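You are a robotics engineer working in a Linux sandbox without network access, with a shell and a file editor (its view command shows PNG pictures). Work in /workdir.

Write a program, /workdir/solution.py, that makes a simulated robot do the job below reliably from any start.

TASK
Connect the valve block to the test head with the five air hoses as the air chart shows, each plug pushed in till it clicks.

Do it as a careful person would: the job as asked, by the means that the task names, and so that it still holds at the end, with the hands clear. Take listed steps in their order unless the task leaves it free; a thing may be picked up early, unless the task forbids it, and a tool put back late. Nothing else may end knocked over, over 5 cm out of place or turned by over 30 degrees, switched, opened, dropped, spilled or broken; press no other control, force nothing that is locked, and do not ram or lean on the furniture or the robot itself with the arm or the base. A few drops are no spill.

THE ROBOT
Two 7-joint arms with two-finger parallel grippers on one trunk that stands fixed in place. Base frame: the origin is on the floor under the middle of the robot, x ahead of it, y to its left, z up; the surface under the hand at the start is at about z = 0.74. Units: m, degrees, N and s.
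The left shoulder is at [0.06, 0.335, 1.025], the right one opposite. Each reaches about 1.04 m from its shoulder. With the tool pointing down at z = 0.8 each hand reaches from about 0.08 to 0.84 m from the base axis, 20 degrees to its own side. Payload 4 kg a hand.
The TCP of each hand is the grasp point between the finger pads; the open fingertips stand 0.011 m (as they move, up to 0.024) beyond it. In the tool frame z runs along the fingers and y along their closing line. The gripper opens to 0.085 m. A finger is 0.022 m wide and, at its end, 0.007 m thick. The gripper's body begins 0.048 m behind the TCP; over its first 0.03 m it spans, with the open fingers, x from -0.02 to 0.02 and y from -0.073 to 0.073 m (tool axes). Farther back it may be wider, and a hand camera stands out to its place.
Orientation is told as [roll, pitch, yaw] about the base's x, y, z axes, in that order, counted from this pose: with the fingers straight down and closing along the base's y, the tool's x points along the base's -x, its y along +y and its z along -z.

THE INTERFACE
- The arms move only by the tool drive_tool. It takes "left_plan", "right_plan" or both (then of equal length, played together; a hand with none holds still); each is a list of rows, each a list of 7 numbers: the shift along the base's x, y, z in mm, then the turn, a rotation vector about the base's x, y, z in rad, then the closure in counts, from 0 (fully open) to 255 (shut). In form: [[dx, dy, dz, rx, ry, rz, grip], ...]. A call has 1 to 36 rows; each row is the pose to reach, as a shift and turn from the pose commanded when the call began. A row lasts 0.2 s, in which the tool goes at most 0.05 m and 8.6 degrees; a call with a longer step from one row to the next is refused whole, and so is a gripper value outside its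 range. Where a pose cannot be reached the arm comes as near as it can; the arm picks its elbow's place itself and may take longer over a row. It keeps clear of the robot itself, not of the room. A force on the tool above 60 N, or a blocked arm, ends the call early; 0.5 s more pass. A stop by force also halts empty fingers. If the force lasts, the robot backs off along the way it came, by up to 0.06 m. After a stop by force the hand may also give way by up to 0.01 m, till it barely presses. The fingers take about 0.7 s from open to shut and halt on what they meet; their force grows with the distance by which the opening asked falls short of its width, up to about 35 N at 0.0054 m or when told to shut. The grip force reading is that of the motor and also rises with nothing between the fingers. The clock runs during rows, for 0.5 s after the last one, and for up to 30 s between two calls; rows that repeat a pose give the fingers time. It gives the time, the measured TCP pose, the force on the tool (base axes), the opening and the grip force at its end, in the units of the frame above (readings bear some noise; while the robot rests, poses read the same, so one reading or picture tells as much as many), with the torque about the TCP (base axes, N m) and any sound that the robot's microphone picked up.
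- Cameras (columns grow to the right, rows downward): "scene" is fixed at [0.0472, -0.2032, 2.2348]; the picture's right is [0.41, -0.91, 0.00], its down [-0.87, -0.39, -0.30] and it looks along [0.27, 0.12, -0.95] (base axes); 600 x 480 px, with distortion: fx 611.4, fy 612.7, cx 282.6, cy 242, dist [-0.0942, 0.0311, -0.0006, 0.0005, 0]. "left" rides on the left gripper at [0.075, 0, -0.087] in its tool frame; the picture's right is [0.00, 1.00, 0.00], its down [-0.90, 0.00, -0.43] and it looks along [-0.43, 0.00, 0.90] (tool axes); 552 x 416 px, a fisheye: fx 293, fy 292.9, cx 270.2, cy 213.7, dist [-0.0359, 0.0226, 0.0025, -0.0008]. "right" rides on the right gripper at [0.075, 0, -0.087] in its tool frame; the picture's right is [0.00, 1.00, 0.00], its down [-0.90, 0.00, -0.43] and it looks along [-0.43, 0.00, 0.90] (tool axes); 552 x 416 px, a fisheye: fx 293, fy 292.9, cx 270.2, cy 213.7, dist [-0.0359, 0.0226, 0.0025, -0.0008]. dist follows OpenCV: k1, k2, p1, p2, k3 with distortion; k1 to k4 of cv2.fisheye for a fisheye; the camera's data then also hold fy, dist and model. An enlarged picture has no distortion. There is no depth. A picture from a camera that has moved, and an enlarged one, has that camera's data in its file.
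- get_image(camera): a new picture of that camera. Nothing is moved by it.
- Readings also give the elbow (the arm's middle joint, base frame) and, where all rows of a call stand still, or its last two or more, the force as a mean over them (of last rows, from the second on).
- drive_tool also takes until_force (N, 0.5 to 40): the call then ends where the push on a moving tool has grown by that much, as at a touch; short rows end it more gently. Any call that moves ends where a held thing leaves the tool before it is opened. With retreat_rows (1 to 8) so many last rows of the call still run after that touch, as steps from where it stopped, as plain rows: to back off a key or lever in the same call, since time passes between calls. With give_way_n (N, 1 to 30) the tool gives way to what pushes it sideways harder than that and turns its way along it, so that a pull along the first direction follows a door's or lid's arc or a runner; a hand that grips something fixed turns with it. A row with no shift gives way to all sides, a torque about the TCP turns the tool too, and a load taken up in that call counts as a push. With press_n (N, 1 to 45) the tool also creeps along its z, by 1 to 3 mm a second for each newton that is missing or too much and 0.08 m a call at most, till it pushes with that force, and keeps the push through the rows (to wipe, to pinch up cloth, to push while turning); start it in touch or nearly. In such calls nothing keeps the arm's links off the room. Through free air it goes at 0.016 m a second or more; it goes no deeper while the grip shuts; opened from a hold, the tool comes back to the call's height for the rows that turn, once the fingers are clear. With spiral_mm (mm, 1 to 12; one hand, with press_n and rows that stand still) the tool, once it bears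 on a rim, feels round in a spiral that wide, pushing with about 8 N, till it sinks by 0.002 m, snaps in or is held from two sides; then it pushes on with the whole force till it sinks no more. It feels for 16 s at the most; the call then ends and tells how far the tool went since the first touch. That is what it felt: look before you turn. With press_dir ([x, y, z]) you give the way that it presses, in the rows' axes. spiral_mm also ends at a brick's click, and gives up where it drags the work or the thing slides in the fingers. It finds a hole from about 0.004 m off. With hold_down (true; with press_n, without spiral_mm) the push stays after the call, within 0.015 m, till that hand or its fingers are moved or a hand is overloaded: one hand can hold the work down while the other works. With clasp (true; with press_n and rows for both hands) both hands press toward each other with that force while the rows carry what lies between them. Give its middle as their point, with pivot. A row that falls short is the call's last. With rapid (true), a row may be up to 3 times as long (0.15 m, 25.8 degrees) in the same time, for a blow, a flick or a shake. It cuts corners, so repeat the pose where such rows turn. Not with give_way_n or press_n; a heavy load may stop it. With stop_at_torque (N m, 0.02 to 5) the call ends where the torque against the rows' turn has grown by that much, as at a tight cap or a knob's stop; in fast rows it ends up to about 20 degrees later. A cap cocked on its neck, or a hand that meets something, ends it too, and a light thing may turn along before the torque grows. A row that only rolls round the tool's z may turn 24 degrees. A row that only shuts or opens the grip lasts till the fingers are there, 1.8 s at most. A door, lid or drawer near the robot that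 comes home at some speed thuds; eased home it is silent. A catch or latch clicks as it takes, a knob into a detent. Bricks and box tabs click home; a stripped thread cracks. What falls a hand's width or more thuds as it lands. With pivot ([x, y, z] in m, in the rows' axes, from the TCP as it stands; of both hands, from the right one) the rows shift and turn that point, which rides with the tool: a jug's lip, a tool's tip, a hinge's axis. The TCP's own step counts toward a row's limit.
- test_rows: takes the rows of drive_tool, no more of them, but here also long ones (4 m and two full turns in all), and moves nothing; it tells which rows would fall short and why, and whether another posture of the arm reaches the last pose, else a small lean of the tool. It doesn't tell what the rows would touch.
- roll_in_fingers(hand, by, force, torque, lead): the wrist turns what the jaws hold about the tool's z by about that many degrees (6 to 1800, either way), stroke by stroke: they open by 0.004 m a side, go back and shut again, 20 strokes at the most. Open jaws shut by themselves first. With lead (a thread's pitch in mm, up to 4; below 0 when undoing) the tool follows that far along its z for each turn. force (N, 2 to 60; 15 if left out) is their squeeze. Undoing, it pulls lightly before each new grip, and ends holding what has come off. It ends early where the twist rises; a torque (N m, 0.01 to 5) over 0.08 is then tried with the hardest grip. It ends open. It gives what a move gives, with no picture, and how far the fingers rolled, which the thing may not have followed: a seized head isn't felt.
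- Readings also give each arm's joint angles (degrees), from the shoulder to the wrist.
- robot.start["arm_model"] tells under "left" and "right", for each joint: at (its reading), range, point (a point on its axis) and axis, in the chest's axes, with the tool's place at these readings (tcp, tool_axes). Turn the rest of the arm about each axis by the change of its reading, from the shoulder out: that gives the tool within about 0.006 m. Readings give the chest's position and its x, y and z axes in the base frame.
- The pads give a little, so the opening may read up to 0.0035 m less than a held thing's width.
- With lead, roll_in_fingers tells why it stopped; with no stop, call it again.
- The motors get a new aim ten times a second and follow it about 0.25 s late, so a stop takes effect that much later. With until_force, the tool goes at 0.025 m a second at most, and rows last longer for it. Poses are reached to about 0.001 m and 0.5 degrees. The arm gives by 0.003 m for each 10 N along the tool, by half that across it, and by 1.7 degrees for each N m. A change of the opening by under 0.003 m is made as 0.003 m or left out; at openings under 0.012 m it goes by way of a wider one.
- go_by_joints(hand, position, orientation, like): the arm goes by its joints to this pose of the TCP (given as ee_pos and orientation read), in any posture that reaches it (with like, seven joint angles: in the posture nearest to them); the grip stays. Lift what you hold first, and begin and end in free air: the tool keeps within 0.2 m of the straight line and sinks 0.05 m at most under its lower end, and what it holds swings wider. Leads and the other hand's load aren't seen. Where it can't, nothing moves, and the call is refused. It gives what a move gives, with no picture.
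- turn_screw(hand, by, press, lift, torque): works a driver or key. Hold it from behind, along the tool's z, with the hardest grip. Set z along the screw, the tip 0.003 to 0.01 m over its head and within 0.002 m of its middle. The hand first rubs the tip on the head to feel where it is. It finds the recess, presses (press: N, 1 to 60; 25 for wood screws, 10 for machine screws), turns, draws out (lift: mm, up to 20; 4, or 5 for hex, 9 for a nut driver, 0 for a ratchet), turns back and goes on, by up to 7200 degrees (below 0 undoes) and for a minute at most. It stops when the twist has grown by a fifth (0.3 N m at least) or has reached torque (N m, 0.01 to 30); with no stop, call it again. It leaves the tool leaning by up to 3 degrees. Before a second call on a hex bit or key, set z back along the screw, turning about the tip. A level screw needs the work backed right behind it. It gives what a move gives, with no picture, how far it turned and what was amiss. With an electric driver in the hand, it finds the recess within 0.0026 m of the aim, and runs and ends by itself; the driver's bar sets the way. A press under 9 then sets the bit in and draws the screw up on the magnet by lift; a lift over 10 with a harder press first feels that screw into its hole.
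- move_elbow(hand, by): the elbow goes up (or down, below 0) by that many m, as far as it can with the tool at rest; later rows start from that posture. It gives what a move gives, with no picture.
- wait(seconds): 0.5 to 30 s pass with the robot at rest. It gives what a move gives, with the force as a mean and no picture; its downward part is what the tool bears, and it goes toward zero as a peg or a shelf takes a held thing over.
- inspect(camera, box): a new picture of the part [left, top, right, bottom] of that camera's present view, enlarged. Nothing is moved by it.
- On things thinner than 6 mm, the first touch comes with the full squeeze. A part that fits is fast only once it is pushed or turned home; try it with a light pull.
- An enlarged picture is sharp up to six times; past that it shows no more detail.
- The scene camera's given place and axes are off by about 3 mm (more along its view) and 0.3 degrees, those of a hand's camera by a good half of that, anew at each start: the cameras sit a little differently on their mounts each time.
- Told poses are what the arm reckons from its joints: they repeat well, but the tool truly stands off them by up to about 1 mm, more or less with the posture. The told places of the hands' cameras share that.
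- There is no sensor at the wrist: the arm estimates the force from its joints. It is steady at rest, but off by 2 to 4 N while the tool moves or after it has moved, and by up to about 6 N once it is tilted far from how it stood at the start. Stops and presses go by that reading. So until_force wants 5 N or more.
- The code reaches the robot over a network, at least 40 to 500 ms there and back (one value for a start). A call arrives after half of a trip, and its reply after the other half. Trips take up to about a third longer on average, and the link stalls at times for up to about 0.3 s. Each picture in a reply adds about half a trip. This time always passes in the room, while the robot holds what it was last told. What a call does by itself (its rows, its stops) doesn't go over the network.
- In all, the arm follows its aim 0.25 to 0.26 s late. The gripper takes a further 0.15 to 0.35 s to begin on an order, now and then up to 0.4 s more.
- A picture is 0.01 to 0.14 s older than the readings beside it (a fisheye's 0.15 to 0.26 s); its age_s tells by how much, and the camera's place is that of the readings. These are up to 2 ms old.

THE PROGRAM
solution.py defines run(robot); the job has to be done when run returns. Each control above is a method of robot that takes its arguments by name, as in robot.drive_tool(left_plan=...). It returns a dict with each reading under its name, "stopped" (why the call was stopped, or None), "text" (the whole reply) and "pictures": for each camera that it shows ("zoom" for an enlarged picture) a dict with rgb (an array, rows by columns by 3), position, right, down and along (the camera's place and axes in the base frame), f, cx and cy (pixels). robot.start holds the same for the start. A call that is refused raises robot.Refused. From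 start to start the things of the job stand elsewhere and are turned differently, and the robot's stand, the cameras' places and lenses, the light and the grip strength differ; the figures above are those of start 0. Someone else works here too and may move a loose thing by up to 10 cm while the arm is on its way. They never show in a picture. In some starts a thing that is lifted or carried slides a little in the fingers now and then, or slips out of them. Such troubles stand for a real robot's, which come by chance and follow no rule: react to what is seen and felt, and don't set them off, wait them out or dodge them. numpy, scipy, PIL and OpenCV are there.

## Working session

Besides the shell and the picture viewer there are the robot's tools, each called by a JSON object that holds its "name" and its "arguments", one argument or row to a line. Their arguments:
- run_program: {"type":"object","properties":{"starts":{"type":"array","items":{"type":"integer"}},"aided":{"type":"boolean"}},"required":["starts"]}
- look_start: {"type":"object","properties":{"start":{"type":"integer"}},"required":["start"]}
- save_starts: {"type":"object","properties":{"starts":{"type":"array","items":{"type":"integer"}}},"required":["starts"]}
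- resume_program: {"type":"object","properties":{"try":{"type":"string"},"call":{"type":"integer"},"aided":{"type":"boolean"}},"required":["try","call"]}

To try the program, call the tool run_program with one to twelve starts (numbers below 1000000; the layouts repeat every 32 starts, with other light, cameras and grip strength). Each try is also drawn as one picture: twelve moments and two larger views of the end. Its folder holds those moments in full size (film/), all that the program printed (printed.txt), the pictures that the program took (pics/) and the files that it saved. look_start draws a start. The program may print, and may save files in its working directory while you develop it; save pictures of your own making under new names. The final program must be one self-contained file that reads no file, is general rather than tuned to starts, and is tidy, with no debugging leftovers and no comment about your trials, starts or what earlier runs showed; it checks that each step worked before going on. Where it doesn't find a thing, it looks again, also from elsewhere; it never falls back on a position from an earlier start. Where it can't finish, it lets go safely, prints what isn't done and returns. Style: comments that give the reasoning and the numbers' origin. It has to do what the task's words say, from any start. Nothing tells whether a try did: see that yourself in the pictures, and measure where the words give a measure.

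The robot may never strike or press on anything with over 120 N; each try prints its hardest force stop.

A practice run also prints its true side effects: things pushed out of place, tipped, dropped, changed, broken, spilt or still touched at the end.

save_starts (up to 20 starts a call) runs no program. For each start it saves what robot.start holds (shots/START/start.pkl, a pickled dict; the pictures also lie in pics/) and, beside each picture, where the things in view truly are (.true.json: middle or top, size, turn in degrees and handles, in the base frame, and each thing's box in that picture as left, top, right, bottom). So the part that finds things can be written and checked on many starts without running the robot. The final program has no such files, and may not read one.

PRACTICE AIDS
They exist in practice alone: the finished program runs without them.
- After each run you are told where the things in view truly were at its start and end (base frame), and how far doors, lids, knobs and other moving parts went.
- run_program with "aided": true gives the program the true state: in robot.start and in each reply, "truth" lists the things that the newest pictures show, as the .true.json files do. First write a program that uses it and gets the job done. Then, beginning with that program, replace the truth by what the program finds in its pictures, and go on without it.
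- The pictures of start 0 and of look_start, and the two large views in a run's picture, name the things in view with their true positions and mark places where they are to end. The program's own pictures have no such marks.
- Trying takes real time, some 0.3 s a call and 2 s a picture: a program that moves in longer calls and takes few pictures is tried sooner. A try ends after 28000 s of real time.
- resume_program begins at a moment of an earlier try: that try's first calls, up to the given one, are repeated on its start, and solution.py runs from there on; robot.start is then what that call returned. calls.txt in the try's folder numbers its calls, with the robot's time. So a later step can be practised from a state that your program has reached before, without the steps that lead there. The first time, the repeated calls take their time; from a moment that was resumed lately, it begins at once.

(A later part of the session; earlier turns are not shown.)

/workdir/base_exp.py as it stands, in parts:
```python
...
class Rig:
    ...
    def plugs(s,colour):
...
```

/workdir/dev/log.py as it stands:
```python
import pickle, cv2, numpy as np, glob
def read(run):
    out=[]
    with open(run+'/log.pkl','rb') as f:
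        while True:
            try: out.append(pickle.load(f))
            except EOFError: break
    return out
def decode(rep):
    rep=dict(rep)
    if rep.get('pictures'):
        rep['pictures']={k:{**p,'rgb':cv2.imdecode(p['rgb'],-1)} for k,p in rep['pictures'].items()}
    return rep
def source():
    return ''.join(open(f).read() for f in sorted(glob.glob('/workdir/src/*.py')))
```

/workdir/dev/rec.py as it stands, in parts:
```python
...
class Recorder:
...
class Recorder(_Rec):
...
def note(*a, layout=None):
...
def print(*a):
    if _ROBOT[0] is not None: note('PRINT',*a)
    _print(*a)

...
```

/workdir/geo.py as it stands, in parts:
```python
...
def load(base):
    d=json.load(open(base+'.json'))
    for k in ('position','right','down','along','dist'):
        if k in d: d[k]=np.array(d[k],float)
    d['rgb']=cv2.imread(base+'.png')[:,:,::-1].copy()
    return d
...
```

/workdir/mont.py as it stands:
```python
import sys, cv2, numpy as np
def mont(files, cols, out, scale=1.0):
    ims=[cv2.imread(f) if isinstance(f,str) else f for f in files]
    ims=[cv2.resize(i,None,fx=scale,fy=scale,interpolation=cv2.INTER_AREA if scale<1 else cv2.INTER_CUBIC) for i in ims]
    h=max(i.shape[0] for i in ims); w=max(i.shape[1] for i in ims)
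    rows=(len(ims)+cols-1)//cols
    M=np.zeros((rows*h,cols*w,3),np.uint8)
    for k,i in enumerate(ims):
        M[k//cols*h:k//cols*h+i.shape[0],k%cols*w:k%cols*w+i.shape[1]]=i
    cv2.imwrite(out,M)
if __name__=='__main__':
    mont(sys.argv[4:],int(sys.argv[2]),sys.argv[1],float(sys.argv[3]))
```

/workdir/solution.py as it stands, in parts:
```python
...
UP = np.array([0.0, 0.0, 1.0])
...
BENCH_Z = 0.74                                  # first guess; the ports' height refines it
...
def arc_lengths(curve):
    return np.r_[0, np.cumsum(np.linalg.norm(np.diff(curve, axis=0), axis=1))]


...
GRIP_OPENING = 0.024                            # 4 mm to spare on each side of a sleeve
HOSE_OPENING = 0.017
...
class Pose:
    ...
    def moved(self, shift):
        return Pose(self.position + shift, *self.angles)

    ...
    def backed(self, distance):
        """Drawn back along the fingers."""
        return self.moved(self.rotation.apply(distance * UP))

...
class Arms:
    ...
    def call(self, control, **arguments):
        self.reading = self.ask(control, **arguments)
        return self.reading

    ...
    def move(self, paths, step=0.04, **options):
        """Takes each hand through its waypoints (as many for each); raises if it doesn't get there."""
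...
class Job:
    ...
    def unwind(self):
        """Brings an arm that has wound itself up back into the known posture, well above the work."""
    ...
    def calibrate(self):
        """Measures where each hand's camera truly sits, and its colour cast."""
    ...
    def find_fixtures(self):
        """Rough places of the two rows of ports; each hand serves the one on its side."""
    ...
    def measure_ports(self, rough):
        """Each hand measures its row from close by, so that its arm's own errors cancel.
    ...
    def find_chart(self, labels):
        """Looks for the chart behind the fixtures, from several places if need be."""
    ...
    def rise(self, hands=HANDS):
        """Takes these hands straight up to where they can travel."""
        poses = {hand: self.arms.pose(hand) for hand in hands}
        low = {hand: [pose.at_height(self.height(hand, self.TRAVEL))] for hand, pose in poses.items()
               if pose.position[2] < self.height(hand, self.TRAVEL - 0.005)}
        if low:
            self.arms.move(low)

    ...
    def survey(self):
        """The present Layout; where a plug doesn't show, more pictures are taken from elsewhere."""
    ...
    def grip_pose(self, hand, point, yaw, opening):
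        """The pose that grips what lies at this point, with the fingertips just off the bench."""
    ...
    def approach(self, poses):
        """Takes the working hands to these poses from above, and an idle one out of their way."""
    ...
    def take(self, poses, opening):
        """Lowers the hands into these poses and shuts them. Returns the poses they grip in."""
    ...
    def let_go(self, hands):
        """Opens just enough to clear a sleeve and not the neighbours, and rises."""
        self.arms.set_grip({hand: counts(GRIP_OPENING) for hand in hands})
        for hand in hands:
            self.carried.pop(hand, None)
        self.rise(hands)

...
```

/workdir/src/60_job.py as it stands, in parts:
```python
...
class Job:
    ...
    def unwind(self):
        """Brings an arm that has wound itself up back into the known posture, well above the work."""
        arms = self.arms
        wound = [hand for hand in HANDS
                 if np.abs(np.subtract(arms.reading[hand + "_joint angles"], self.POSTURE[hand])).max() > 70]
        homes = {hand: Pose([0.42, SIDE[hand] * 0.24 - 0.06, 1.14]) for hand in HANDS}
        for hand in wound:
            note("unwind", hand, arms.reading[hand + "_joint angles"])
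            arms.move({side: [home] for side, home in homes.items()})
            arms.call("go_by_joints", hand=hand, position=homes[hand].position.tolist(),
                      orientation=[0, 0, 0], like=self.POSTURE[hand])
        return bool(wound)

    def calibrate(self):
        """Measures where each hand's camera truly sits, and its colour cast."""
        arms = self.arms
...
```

View /workdir/view/m.png

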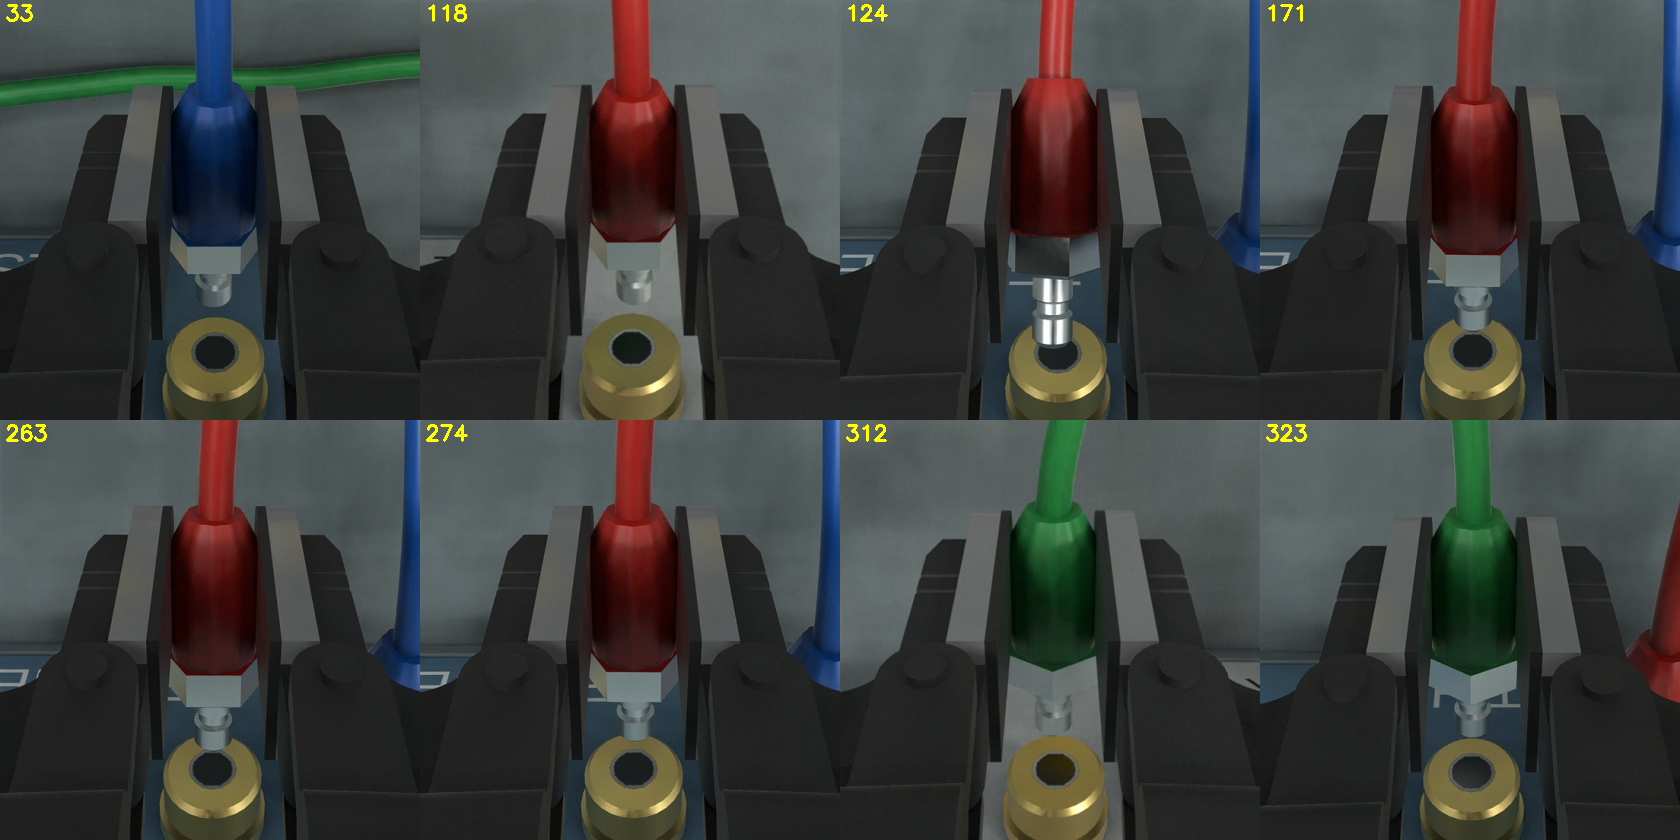

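```bash
cd /workdir && for s in 6 8 10 11; do echo == $s; grep -v -e seat -e press runs/015_start$s/notes.txt | cut -c1-130 | sed 's/\[  0\. *0\. *-1[0-9.]* *\]//' ; done; cd runs/015_start10; ls map*
```

```text
== 6
[17] round red blocked ['left'] buries [('green', 'left')]
[17] shift left c0.54 at [ 0.525 -0.019] yaw 77 by [-0.075  0.04 ] turn 20 o17
[20] PRINT Trying again: stopped in row 7 (left hand): the force on the tool changed by as much as was asked; the commanded pose n
[25] round blue blocked [] buries [('green', 'left')]
[25] clear green left c0.08 at [0.415 0.092] yaw 90 by [-0.105 -0.02 ] turn 0 o24
[36] round red blocked ['left'] buries []
[36] shift left c0.25 at [ 0.469 -0.16 ] yaw 76 by [-0.03  0.02] turn 20 o17
[47] round red blocked ['left'] buries []
[47] shift left c0.10 at [0.528 0.104] yaw 56 by [-0.12  0.02] turn 0 o17
[58] round red blocked [] buries []
[68] hold red left  [  9.2  -0.7 -16.8] tilt 0 yaw 92.0
[74] hold red right  [ 11.1  -0.8 -18. ] tilt 0 yaw 88.0
[80] round green blocked [] buries []
[90] hold green left  [ 10.   -0.4 -15.4] tilt -2 yaw 90.0
[99] hold green right  [ 10.1  -0.3 -17.7] tilt 0 yaw 90.0
[108] round blue blocked [] buries []
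[118] hold blue left  [  9.3  -0.5 -16.5] tilt 0 yaw 90.0
[124] hold blue right  [  8.9  -0.2 -18.3] tilt 0 yaw 90.0
[130] round white blocked ['left'] buries [('yellow', 'right')]
[130] shift left c0.44 at [0.48  0.128] yaw 84 by [-0.03 -0.02] turn 20 o17
[141] round white blocked ['left'] buries [('yellow', 'right')]
[141] shift left c0.25 at [0.459 0.056] yaw 110 by [-0.015 -0.   ] turn 20 o17
[152] round white blocked ['left'] buries [('yellow', 'right')]
[152] shift left c0.17 at [ 0.474 -0.037] yaw 106 by [-0.03 -0.  ] turn -20 o17
[163] round white blocked [] buries [('yellow', 'right')]
[163] clear yellow right c0.17 at [ 0.485 -0.046] yaw -78 by [-0.045 -0.02 ] turn -40 o17
[174] round yellow blocked ['right'] buries []
[174] shift right c0.47 at [ 0.445 -0.079] yaw -90 by [-0.015 -0.   ] turn -40 o17
[185] round white blocked ['left'] buries []
[185] shift left c0.42 at [0.41  0.188] yaw 105 by [ 0.03 -0.  ] turn 0 o24
[196] round white blocked [] buries []
[206] hold white left  [  9.    0.1 -16.7] tilt 0 yaw 90.0
[212] hold white right  [ 10.2   0.5 -17.6] tilt 0 yaw 90.0
[218] round yellow blocked [] buries []
[228] hold yellow left  [ 10.3   0.1 -15.4] tilt 0 yaw 90.0
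[237] hold yellow right  [  9.6  -0.7 -18.2] tilt 1 yaw 90.0
[252] PRINT All five hoses are connected as the chart shows.
[252] PRINT cpu 40.1
== 8
[0] unwind right [120.5, -38.4, 77.9, 92.6, 37.6, 95.3, 138.3]
[19] round green blocked [] buries []
[29] hold green left  [ 10.3   0.7 -17.6] tilt 0 yaw 90.0
[35] hold green right  [ 10.5  -0.2 -18. ] tilt -1 yaw 90.0
[41] round yellow blocked ['right'] buries []
[41] shift right c0.50 at [ 0.551 -0.091] yaw -99 by [-0.135 -0.02 ] turn 0 o17
[52] round blue blocked [] buries []
[62] hold blue left  [  9.4  -0.  -18.1] tilt 1 yaw 90.0
[68] hold blue right  [ 10.6  -0.6 -16.8] tilt 4 yaw 90.0
[76] round yellow blocked ['left'] buries []
[76] shift left c0.15 at [0.458 0.002] yaw 58 by [-0.015 -0.   ] turn 20 o17
[87] round yellow blocked ['left'] buries []
[87] shift left c0.10 at [0.484 0.068] yaw 48 by [-0.015 -0.   ] turn 20 o17
[98] round yellow blocked [] buries []
[106] PRINT Trying again: stopped in row 6 (left hand): the held thing left the tool; the commanded pose is now the measured one
[114] round yellow blocked [] buries []
[122] PRINT Trying again: stopped in row 5 (right hand): the held thing left the tool; the commanded pose is now the measured one
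[130] round yellow blocked [] buries []
[140] hold yellow left  [ 10.3   0.4 -16.8] tilt 3 yaw 90.0
[146] hold yellow right  [  9.5  -0.3 -17.4] tilt 2 yaw 90.0
[152] round white blocked [] buries []
[162] hold white left  [ 10.    0.4 -17. ] tilt 0 yaw 90.0
[168] hold white right  [ 10.6  -0.1 -17.6] tilt 3 yaw 90.0
[174] round red blocked [] buries []
[184] hold red left  [  9.3   0.2 -16.6] tilt 0 yaw 90.0
[190] hold red right  [ 10.4  -0.7 -17.3] tilt 0 yaw 90.0
[205] PRINT All five hoses are connected as the chart shows.
[205] PRINT cpu 23.7
== 10
[17] round blue blocked [] buries []
[27] hold blue left  [ 10.2  -0.1 -16.9] tilt 0 yaw 90.0
[33] hold blue right  [ 10.1   0.5 -16.3] tilt 0 yaw 90.0
[39] round red blocked [] buries [('green', 'left')]
[39] clear green left c0.29 at [ 0.487 -0.132] yaw 79 by [-0.03  0.02] turn 40 o17
[50] round red blocked [] buries [('green', 'left')]
[50] clear green left c0.18 at [0.479 0.054] yaw 77 by [-0.105 -0.   ] turn 40 o17
[61] round yellow blocked ['right'] buries []
[61] shift right c0.61 at [ 0.53  -0.009] yaw -84 by [-0.12 -0.  ] turn -40 o17
[72] round yellow blocked ['right'] buries []
[72] shift right c0.15 at [0.414 0.003] yaw -90 by [-0.03 -0.  ] turn -40 o17
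[78] PRINT Trying again: stopped in row 2 (right hand): the force on the tool changed by as much as was asked; the commanded pose 
[83] round yellow blocked ['right'] buries []
[83] shift right c0.29 at [0.416 0.084] yaw -114 by [-0.03 -0.  ] turn -20 o17
[89] PRINT Trying again: stopped in row 2 (right hand): the force on the tool changed by as much as was asked; the commanded pose 
[94] round yellow blocked ['right'] buries []
[94] shift right c0.41 at [ 0.4   -0.102] yaw -69 by [-0.06 -0.  ] turn -40 o17
[105] round yellow blocked ['right'] buries []
[105] shift right c0.48 at [ 0.347 -0.108] yaw -104 by [-0.015  0.04 ] turn -20 o17
[116] round yellow blocked ['right'] buries []
[116] shift right c0.55 at [ 0.326 -0.072] yaw -118 by [ 0.09 -0.1 ] turn 0 o17
[127] round green blocked ['left'] buries []
[127] shift left c0.73 at [ 0.444 -0.036] yaw 84 by [-0.06  0.06] turn 20 o17
[131] PRINT Trying again: the left fingers shut on 8.5 mm
[137] round green blocked ['left'] buries []
[137] shift left c0.77 at [ 0.444 -0.06 ] yaw 81 by [-0.075  0.02 ] turn 20 o17
[140] PRINT Trying again: stopped in row 5 (left hand): the force on the tool changed by as much as was asked; the commanded pose 
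[145] round green blocked ['left'] buries []
[145] shift left c0.83 at [0.447 0.012] yaw 90 by [-0.075 -0.   ] turn 40 o17
[148] PRINT Trying again: stopped in row 6 (left hand): the force on the tool changed by as much as was asked; the commanded pose 
[153] round green blocked ['left'] buries []
[153] shift left c0.73 at [0.444 0.036] yaw 90 by [-0.075  0.02 ] turn 40 o17
[164] round red blocked ['right'] buries []
[164] shift right c0.46 at [ 0.402 -0.081] yaw -80 by [-0.015 -0.   ] turn -20 o17
[175] round red blocked [] buries [('green', 'left')]
[175] clear green None
[185] hold red left  [ 11.4   0.4 -15.9] tilt 0 yaw -91.0
[191] hold red right  [ 10.3   1.2 -16.8] tilt 3 yaw -83.0
[197] round green blocked [] buries []
[207] hold green left  [ 11.   -0.1 -16.1] tilt 0 yaw 92.0
[213] hold green right  [ 12.6   0.5 -20.6] tilt 9 yaw 74.0
[225] hold green right  [  9.9   1.3 -21.8] tilt 3 yaw 83.0
[231] round yellow blocked ['left', 'right'] buries []
[231] shift left c0.42 at [0.529 0.321] yaw 75 by [ 0.03 -0.  ] turn 0 o24
[234] PRINT Trying again: stopped in row 6 (left hand): the force on the tool changed by as much as was asked; the commanded pose 
[239] round yellow blocked ['left', 'right'] buries []
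[239] shift left c0.42 at [0.52  0.288] yaw 73 by [ 0.015 -0.02 ] turn 0 o17
[242] PRINT Trying again: stopped in row 7 (left hand): the force on the tool changed by as much as was asked; the commanded pose 
[247] round yellow blocked ['left', 'right'] buries []
[247] shift left c0.49 at [0.528 0.321] yaw 75 by [ 0.015 -0.   ] turn 20 o24
[250] PRINT Trying again: stopped in row 7 (left hand): the force on the tool changed by as much as was asked; the commanded pose 
[255] round yellow blocked ['right'] buries []
[255] shift right c0.47 at [ 0.448 -0.105] yaw -83 by [-0.015 -0.   ] turn -40 o17
[266] round yellow blocked ['left'] buries []
[266] shift left c0.35 at [0.519 0.279] yaw 80 by [-0.   -0.02] turn -20 o17
[277] round yellow blocked [] buries []
[287] hold yellow left  [ 11.2   0.6 -16.1] tilt -1 yaw 90.0
[293] hold yellow right  [ 10.3   0.2 -16.2] tilt 6 yaw 90.0
[306] round white blocked [] buries []
[316] hold white left  [ 10.6   0.1 -16.3] tilt 0 yaw 90.0
[322] hold white right  [ 10.7   0.4 -17. ] tilt 0 yaw 90.0
[337] PRINT All five hoses are connected as the chart shows.
[337] PRINT cpu 67.6
== 11
[0] unwind right [117.3, -37.2, 76.6, 92.5, 36.3, 95.9, 140.4]
[19] round blue blocked ['left'] buries []
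[19] shift left c0.09 at [0.49  0.003] yaw 30 by [-0.06  0.06] turn 20 o17
[30] round yellow blocked ['right'] buries []
[30] shift right c0.65 at [ 0.526 -0.314] yaw -91 by [-0.105 -0.04 ] turn 0 o17
[33] PRINT Trying again: stopped in row 7 (right hand): the force on the tool changed by as much as was asked; the commanded pose 
[38] round yellow blocked ['right'] buries []
[38] shift right c0.62 at [ 0.526 -0.349] yaw 270 by [-0.105 -0.02 ] turn 0 o24
[49] round yellow blocked [] buries []
[59] hold yellow left  [ 10.3  -0.1 -16.3] tilt -1 yaw 91.0
[65] hold yellow right  [ 10.3   0.3 -16.5] tilt -1 yaw 90.0
[71] round blue blocked [] buries []
[81] hold blue left  [ 10.9   0.  -15.7] tilt -1 yaw 90.0
[87] hold blue right  [ 10.1  -0.6 -15.9] tilt 0 yaw 90.0
[93] round green blocked [] buries []
[103] hold green left  [ 11.2  -0.5 -16.7] tilt 0 yaw 90.0
[109] hold green right  [ 10.   -0.8 -16.5] tilt -1 yaw 90.0
[115] round red blocked [] buries []
[125] hold red left  [ 11.3  -0.3 -16. ] tilt 0 yaw 91.0
[131] hold red right  [ 10.9  -0.8 -16.9] tilt 0 yaw 90.0
[137] round white blocked ['left'] buries []
[137] shift left c0.17 at [ 0.524 -0.146] yaw 97 by [-0.015 -0.   ] turn 20 o17
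[148] round white blocked [] buries []
[158] hold white left  [ 10.5  -0.1 -16.7] tilt 0 yaw 90.0
[164] hold white right  [ 10.6  -0.9 -17.1] tilt 0 yaw 89.0
[179] PRINT All five hoses are connected as the chart shows.
[179] PRINT cpu 22.3
map_017.png
map_039.png
map_050.png
map_061.png
map_072.png
map_083.png
map_094.png
map_105.png
map_116.png
map_127.png
map_137.png
map_145.png
map_153.png
map_164.png
map_175.png
map_197.png
map_231.png
map_239.png
map_247.png
map_255.png
map_266.png
map_277.png
map_306.png
```

```bash
cd /workdir/runs/015_start10; python3 ../../mont.py ../../view/m.png 3 0.7 map_017.png map_039.png map_050.png map_061.png map_072.png map_083.png map_094.png map_105.png map_116.png map_127.png map_164.png map_175.png map_197.png map_231.png map_306.png; cd ../015_start6;  python3 ../../mont.py ../../view/m2.png 3 0.7 map_*.png
```

```text
(no output)
```

View /workdir/view/m.png

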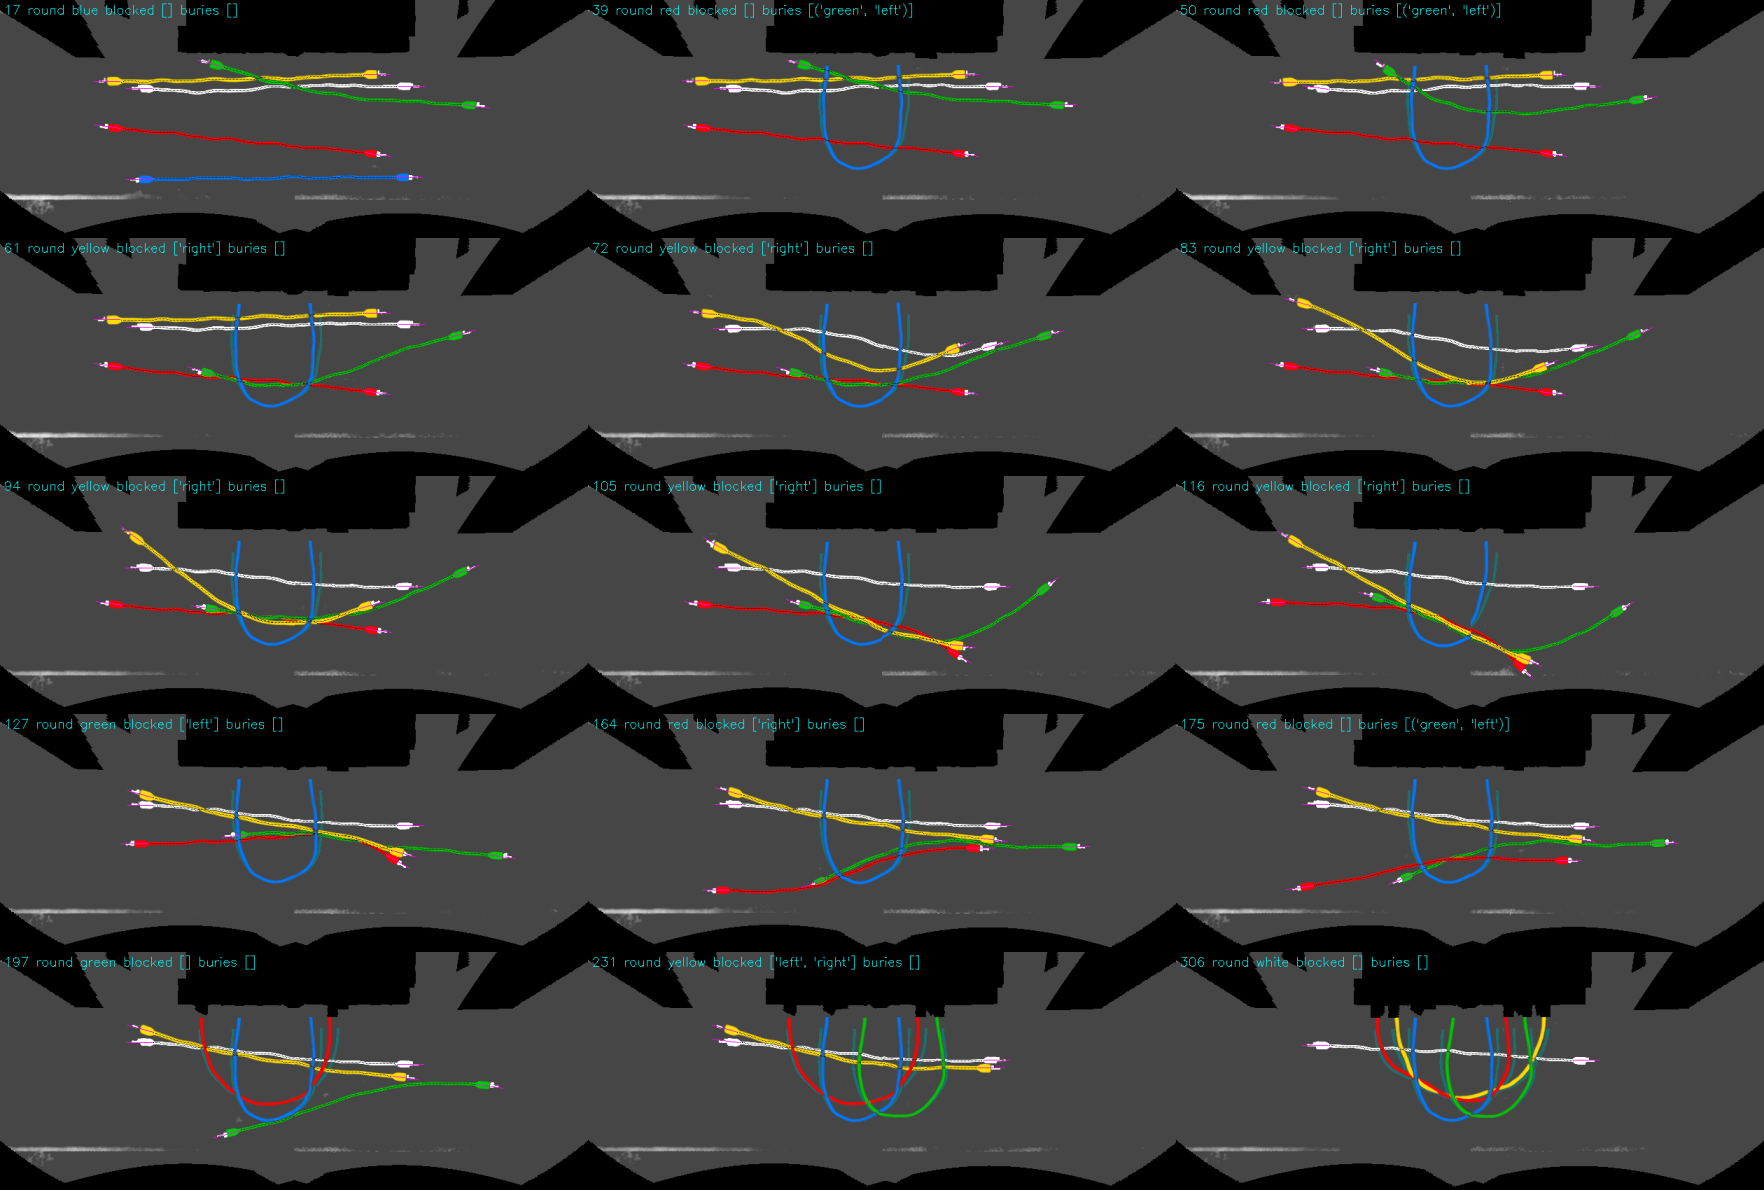

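View /workdir/view/m2.png

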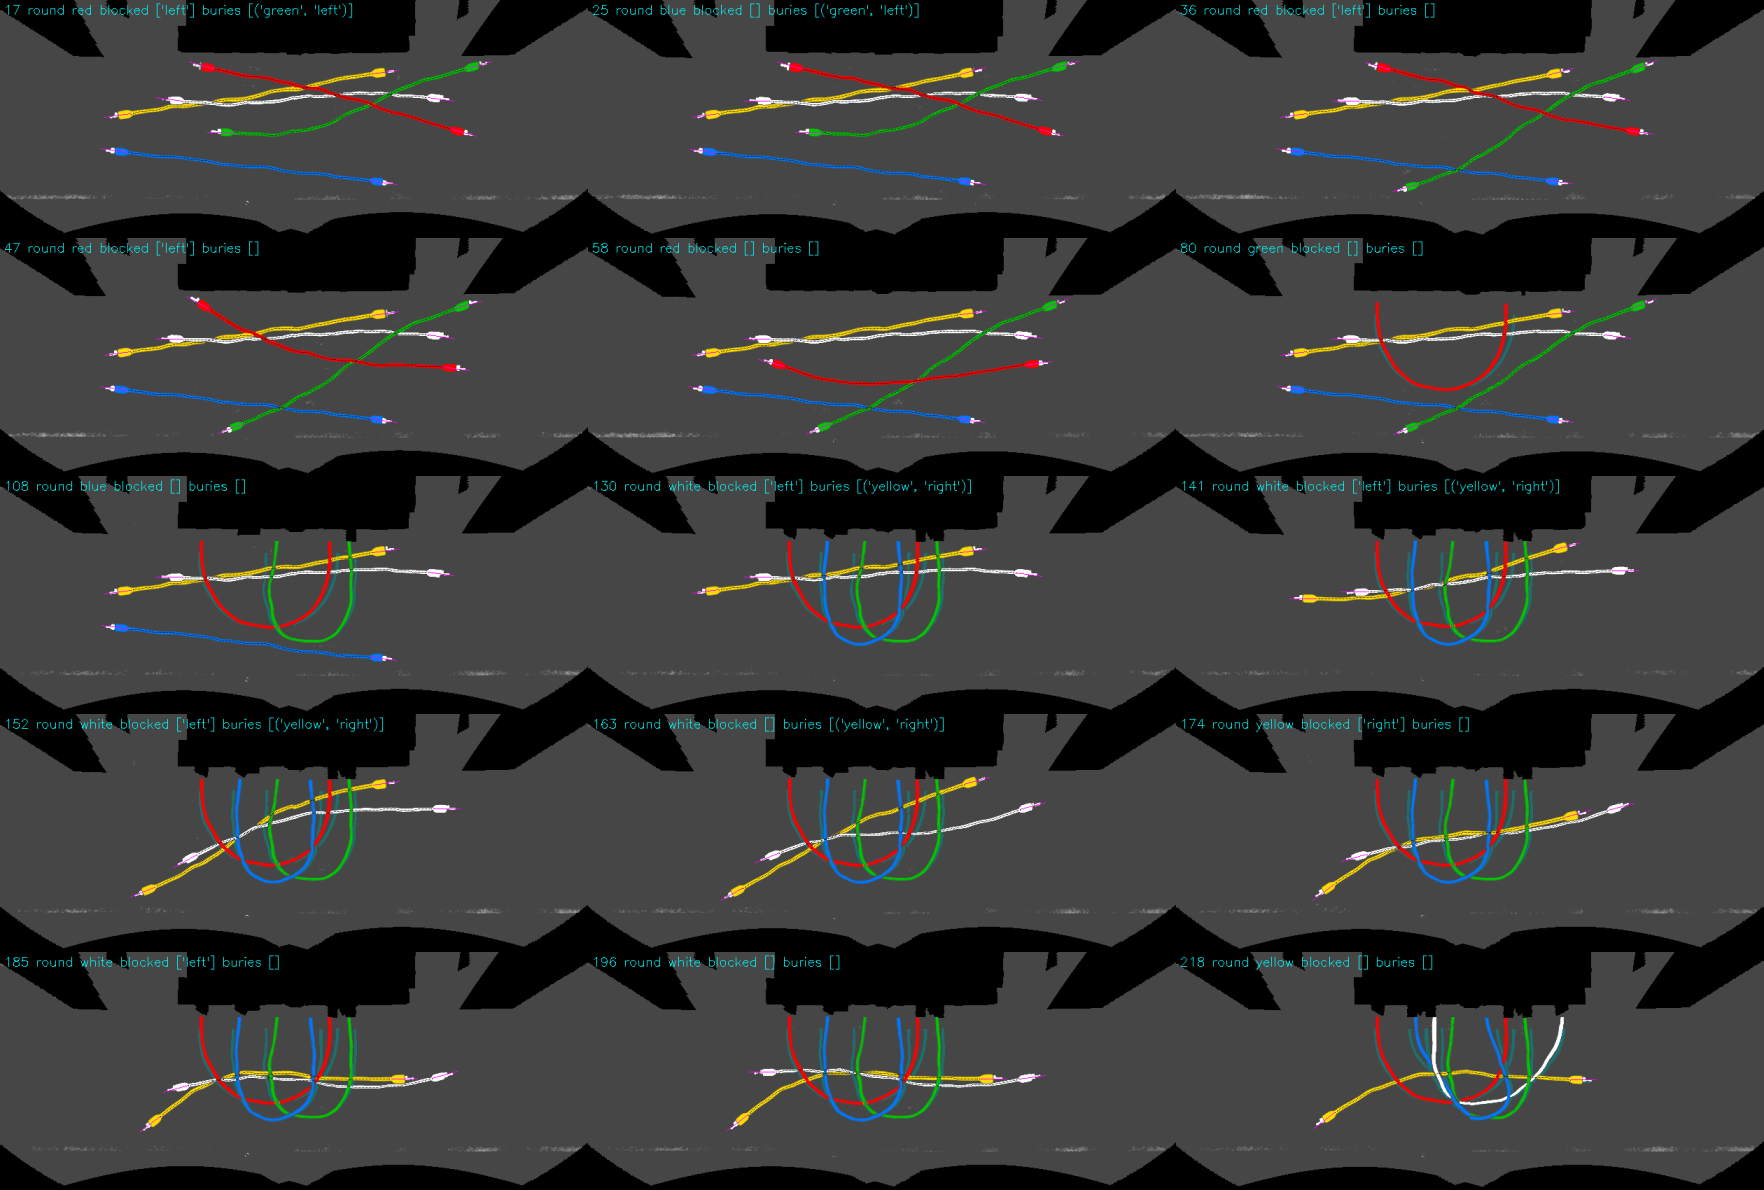

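```bash
cd /workdir && cat > dev/exp_droop.py <<'E'

def run(robot):
    np.set_printoptions(precision=3, suppress=True, linewidth=200)
    robot = Recorder(robot)
    job = Job(robot); arms = job.arms
    job.rise(); job.unwind(); job.calibrate(); job.find_chart(job.measure_ports(job.find_fixtures()))
    def tr(tag):
        T = robot.get_image(camera='scene')['truth']
        print(tag, arms.pose('right').position, ' | '.join('%s %.0f' % (np.array(t['centre']), t.get('tilt', 0) - 90) for t in T if t['name'] == 'red hose plug'))
    for d in (0.0, 0.1, 0.18, 0.26):
        layout = job.survey()
        hose = layout.hoses['red']; end = layout.ends['red']['right']
        curve = hose.curve[::1 - 2 * end]; run_ = arc_lengths(curve)
        if d:
            i = np.searchsorted(run_, d); way = curve[i - 4] - curve[i + 4]; point, yaw, op = curve[i], np.arctan2(way[1], way[0]), HOSE_OPENING
        else:
            point, yaw, op = hose.plugs[end].point, hose.plugs[end].yaw, GRIP_OPENING
        pose = job.grip_pose('right', point, yaw, op)
        job.approach({'right': pose.backed(0.125)})
        start = job.take({'right': pose}, op)['right']
        tr(f'd={d}')
        for h in (0.03, 0.06, 0.09, 0.13):
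            arms.move({'right': [start.moved(h * UP)]}); tr(f'  h={h}')
            if h == 0.09: robot.get_image(camera='left')
        arms.move({'right': [start.moved(0.003 * UP)]}); job.let_go(['right']); tr('  end')
E
cat src/*.py dev/rec.py dev/exp_droop.py > solution.py
```

```text
(no output)
```

{"name": "run_program", "arguments": {
  "starts": [10],
  "aided": true
}}

```text
start 10: the program ran to its end; ended at 141 s after 98 calls; force stops 0; side effects: none; picture: runs/016_start10/film.png
truly, at the start (base frame, m): blue air hose middle [0.318, 0.041, 0.744]; blue hose plug middle [0.315, 0.326, 0.748], turned -180.0 degrees; blue hose plug middle [0.32, -0.244, 0.748], turned 0.0 degrees; red air hose middle [0.398, 0.107, 0.744]; red hose plug middle [0.426, 0.391, 0.748], turned 174.0 degrees; red hose plug middle [0.37, -0.177, 0.748], turned -6.0 degrees; green air hose middle [0.503, -0.102, 0.746]; green hose plug middle [0.563, 0.176, 0.748], turned 163.0 degrees; green hose plug middle [0.473, -0.384, 0.748], turned -4.0 degrees; yellow air hose middle [0.532, 0.109, 0.744]; yellow hose plug middle [0.525, 0.394, 0.748], turned -179.0 degrees; yellow hose plug middle [0.539, -0.176, 0.748], turned 1.0 degrees; white air hose middle [0.512, 0.038, 0.744]; white hose plug middle [0.51, 0.323, 0.748], turned 177.0 degrees; white hose plug middle [0.513, -0.246, 0.748], turned -1.0 degrees
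truly, at the end (base frame, m): blue air hose middle [0.318, 0.041, 0.744]; blue hose plug middle [0.315, 0.326, 0.748], turned -180.0 degrees; blue hose plug middle [0.32, -0.244, 0.748], turned 0.0 degrees; red air hose middle [0.399, 0.107, 0.745]; red hose plug middle [0.427, 0.391, 0.748], turned 177.0 degrees; red hose plug middle [0.352, -0.173, 0.748], turned -8.0 degrees; green air hose middle [0.503, -0.102, 0.746]; green hose plug middle [0.563, 0.176, 0.748], turned 163.0 degrees; yellow air hose middle [0.532, 0.109, 0.744]; yellow hose plug middle [0.525, 0.394, 0.748], turned -179.0 degrees; yellow hose plug middle [0.539, -0.176, 0.748], turned 1.0 degrees; white air hose middle [0.512, 0.038, 0.744]; white hose plug middle [0.51, 0.323, 0.748], turned 177.0 degrees; white hose plug middle [0.513, -0.246, 0.748], turned -1.0 degrees; air chart middle [0.818, 0.278, 0.873], turned -101.0 degrees
d=0.0 [ 0.369 -0.165  0.766] [0.426 0.391 0.748] 0 | [ 0.368 -0.176  0.748] 0
  h=0.03 [ 0.369 -0.165  0.796] [0.426 0.388 0.748] 0 | [ 0.368 -0.176  0.778] 0
  h=0.06 [ 0.37  -0.166  0.826] [0.425 0.383 0.748] 0 | [ 0.368 -0.177  0.808] 0
  h=0.09 [ 0.37  -0.165  0.855] [0.424 0.377 0.748] 0 | [ 0.368 -0.176  0.837] 0
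  h=0.13 [ 0.369 -0.165  0.895] [0.418 0.367 0.748] 0 | [ 0.367 -0.176  0.878] 0
  end [ 0.369 -0.166  0.89 ] [0.418 0.391 0.748] 0 | [ 0.368 -0.177  0.748] 0
d=0.1 [ 0.382 -0.055  0.764] [0.417 0.391 0.748] 0 | [ 0.368 -0.177  0.748] 0
  h=0.03 [ 0.382 -0.055  0.794] [0.417 0.389 0.748] 0 | [ 0.366 -0.174  0.751] -18
  h=0.06 [ 0.382 -0.054  0.825] [0.415 0.385 0.748] 0 | [ 0.366 -0.163  0.756] -38
  h=0.09 [ 0.383 -0.055  0.854] [0.414 0.378 0.749] 1 | [ 0.366 -0.16   0.78 ] -43
  h=0.13 [ 0.382 -0.055  0.895] [0.406 0.365 0.748] 0 | [ 0.367 -0.159  0.817] -43
  end [ 0.382 -0.055  0.89 ] [0.405 0.391 0.748] 0 | [ 0.366 -0.176  0.748] 0
d=0.18 [0.393 0.03  0.765] [0.404 0.392 0.748] 0 | [ 0.365 -0.176  0.748] 0
  h=0.03 [0.394 0.03  0.795] [0.405 0.389 0.748] 0 | [ 0.365 -0.174  0.748] -3
  h=0.06 [0.394 0.031 0.825] [0.405 0.387 0.748] 0 | [ 0.365 -0.166  0.75 ] -14
  h=0.09 [0.393 0.03  0.855] [0.407 0.377 0.748] 0 | [ 0.364 -0.156  0.754] -30
  h=0.13 [0.393 0.031 0.895] [0.41  0.362 0.748] -3 | [ 0.364 -0.13   0.759] -49
  end [0.394 0.03  0.89 ] [0.413 0.391 0.748] 0 | [ 0.358 -0.174  0.748] 0
d=0.26 [0.406 0.108 0.764] [0.413 0.391 0.748] 0 | [ 0.358 -0.174  0.748] 0
  h=0.03 [0.404 0.108 0.794] [0.414 0.389 0.748] 0 | [ 0.357 -0.172  0.748] 0
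  h=0.06 [0.406 0.108 0.824] [0.415 0.384 0.748] -3 | [ 0.357 -0.166  0.748] -2
  h=0.09 [0.406 0.108 0.855] [0.418 0.373 0.748] -3 | [ 0.358 -0.158  0.748] -3
  h=0.13 [0.406 0.109 0.894] [0.421 0.359 0.752] -23 | [ 0.358 -0.142  0.752] -25
  end [0.406 0.107 0.89 ] [0.427 0.391 0.748] 0 | [ 0.352 -0.173  0.748] 0
```

```bash
cd /workdir && cat t7.py; ls runs | tr '\n' ' '
```

```text
exec(open('dev/data.py').read())
import time,collections
ims=[]
for d in COLL:
    R=Run(d); rows=R.rows(); t=time.time(); M=BenchMap(R.tagged('survey'),rows,0.74,set()); Y=Layout(M,rows,CHART,set()); t1=time.time()-t
    im=render(M,Y.hoses.values())[::-1,::-1].copy(); line=''
    def P(p): c=M.cell(p); return (int(c[1]),int(c[0]))
    for c in COLOURS:
        for h in HANDS:
            if not Y.can_take(c,h):
                t=time.time(); s=Y.plan_shift(c,h,[]); line+=f' {c}-{h} %.1fs'%(time.time()-t)
                if s: cv2.arrowedLine(im,P(s[0].point),P(s[1].point),(255,255,0),1); cv2.line(im,P(s[1].point),P(s[1].at(0.01)),PAL[c],2)
    n=Y.next_hose(collections.Counter()); im[M.cell(Y.loops[n])]=PAL[n]
    print(d[-7:],'%.1fs'%t1,n,line)
    ims.append(im[::-1,::-1])
mont(ims,2,'view/a.png',1.0)
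003_start0 004_start0 005_start0 006_start0 007_start0 008_start0 009_start11 010_start0 010_start13 010_start14 010_start16 010_start17 010_start18 010_start4 010_start7 011_start0 012_start0 013_start1 013_start2 013_start3 013_start5 014_start3 014_start4 014_start5 015_start10 015_start11 015_start6 015_start7 015_start8 015_start9 016_start10 
```

```bash
cd /workdir && cat dev/data.py | head -60; ls shots/0 shots/0/pics; python3 - <<'E'
import json
t=json.load(open('/workdir/shots/0/pics/'+[f for f in __import__('os').listdir('/workdir/shots/0/pics') if 'scene' in f and 'true' in f][0]))
print(str(t)[:900])
E
```

```text
import sys,glob; sys.path.insert(0,'/workdir/dev'); sys.path.insert(0,'/workdir')
from log import *
from mont import mont
exec(source())
np.set_printoptions(precision=4,suppress=True,linewidth=200)
class Rb: pass
def bgr(x): return np.ascontiguousarray(np.clip(x,0,255).astype(np.uint8)[:,:,::-1])
class Run:
    def __init__(s,d):
        s.L=read(d); s.start=decode(s.L[0][2]); s.off={}; s.bal={}; s.mount={}
        for h in HANDS:
            s.off[h]=View(s.start['pictures'][h]).tcp-np.array(s.start[h+'_ee_pos'])
            b=np.median(s.start['pictures'][h]['rgb'][60:200,150:400],(0,1)); s.bal[h]=b/b.mean()
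            m=measure_mount(View(s.start['pictures'][h],s.off[h])); s.mount[h]=MOUNT if m is None else m
    def view(s,i):
        n,kw,r,tag=s.L[i]; h=kw['camera']; p=list(decode(r)['pictures'].values())[0]
        return View(p,s.off[h],s.mount[h],s.bal[h])
    def tagged(s,tag): return [s.view(i) for i,l in enumerate(s.L) if l[3]==tag and l[0] in('get_image','inspect') and 'refused' not in l[2]]
    def truth(s):
        T=[]
        for l in s.L:
            for t in l[2].get('truth',[]):
                if not any(t['name']==u['name'] and np.allclose(t['centre'],u['centre'],atol=0.005) for u in T): T.append(t)
        return T
    def rows(s):
        F=[r for v in s.tagged('wide') for sc,r in find_rows(v) if sc>0.15]; out={}
        for h in HANDS:
            r=max(F,key=lambda r:SIDE[h]*r.middle[1]); out[h]=fit_row(r,s.tagged('row '+h)) or r
        if out['left'].middle[1]-out['right'].middle[1]<0.1: out['right']=Row(out['left'].middle-[0,.26,0],0)
        out['left'].boxes=VALVE_BLOCK; out['right'].boxes=TEST_HEAD
        return out
COLL=['runs/009_start11']+['runs/010_start%d'%k for k in (0,4,7,13,14,17,18)]

PAL={'red':(0,0,255),'yellow':(0,220,255),'green':(0,200,0),'blue':(255,120,0),'white':(255,255,255)}
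def render(M,H=()):
    im=np.zeros(M.seen.shape+(3,),np.float32); im[M.seen]=70; im[M.clutter]=(90,0,90)
    for c in COLOURS: im=im*(1-M.maps[c][...,None])+M.maps[c][...,None]*np.array(PAL[c])
    im=im.astype(np.uint8)
    for h in H:
        if h is None: continue
        im[M.cell(h.curve)]=0
        for p in h.plugs:
            if p: a,b=M.cell(p.at(0.046)),M.cell(p.at(-0.01)); cv2.line(im,(int(a[1]),int(a[0])),(int(b[1]),int(b[0])),(255,0,255),1)
    return im[::-1,::-1].copy()

def true_plugs(T, colour):
    P=sorted([t for t in T if t['name']==colour+' hose plug'],key=lambda t:-t['centre'][1])
    H=[t for t in T if t['name']==colour+' air hose']
    out=[]
    for t in P:
        c=np.array(t['centre']); e=min(np.array(H[0]['corners']),key=lambda q:np.linalg.norm(q-c))
        a=np.radians(t['yaw']+90); d=heading(a)
        if d@(c-e)<0: a+=np.pi; d=-d
        out.append(Plug(c-d*(GRIP_AT-0.023),a)); out[-1].raw=t
    return out
def draw(v,p,crop=None):
    im=bgr(v.rgb); pose=np.r_[p.point,p.yaw,p.pitch]; pts,n=sleeve_outline(v,pose,'red')
    for q in v.project(plug_points(pose,pts)): cv2.circle(im,tuple(np.rint(q).astype(int)),1,(255,0,255),-1)
    cv2.circle(im,tuple(np.rint(v.project(p.at(0))).astype(int)),2,(0,255,255),-1)
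    return im
shots/0:
pics
start.pkl

shots/0/pics:
000_left.json
000_left.png
000_left.true.json
000_right.json
000_right.png
000_right.true.json
000_scene.json
000_scene.png
000_scene.true.json
{'time_s': 0.0, 'things': [{'name': 'blue air hose', 'centre': [0.312, -0.117, 0.744], 'corners': [[0.284, 0.146, 0.748], [0.341, -0.379, 0.748], [0.341, -0.379, 0.748], [0.284, 0.146, 0.748]], 'top_z': 0.748, 'box': [195, 282, 399, 350]}, {'name': 'blue hose plug', 'centre': [0.282, 0.167, 0.748], 'size': [0.018, 0.016, 0.046], 'yaw': -174.0, 'tilt': 90, 'foot_top_z': [0.74, 0.756], 'box': [179, 275, 197, 285]}, {'name': 'blue hose plug', 'centre': [0.343, -0.4, 0.748], 'size': [0.018, 0.016, 0.046], 'yaw': 6.0, 'tilt': 90, 'foot_top_z': [0.74, 0.756], 'box': [398, 346, 417, 356]}, {'name': 'red air hose', 'centre': [0.388, 0.078, 0.744], 'corners': [[0.338, -0.182, 0.749], [0.338, -0.182, 0.749], [0.437, 0.337, 0.748], [0.437, 0.337, 0.748]], 'top_z': 0.749, 'box': [157, 200, 324, 317]}, {'name': 'red hose plug', 'centre': [0.441, 0.358, 0.748], 'size': [0.018, 0.016, 0.046], 'yaw': 16
```

```bash
cd /workdir && python3 - <<'E'
import re
p='src/60_job.py'; s=open(p).read()
s=s.replace('''            arms.move({side: [home] for side, home in homes.items()})
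            arms.call("go_by_joints"''','''            try:
                arms.move({side: [home] for side, home in homes.items()})
            except Setback:
                # A wound arm may run into a joint's end on the way; it need only be clear of the work.
                if arms.pose(hand).position[2] < BENCH_Z + 0.28:
                    raise
            arms.call("go_by_joints"''')
open(p,'w').write(s)
E
cat > dev/exp_collect.py <<'E'

def run(robot):
    robot = Recorder(robot)
    job = Job(robot); arms = job.arms
    job.rise(); job.unwind(); job.calibrate(); job.find_chart(job.measure_ports(job.find_fixtures()))
    note('survey', layout=job.survey())
    print(job.chart == {'red':{'left':0,'right':1},'yellow':{'left':1,'right':3},'blue':{'left':2,'right':0},'white':{'left':3,'right':4},'green':{'left':4,'right':2}})
E
cat src/*.py dev/rec.py dev/exp_collect.py > solution.py
```

```text
(no output)
```

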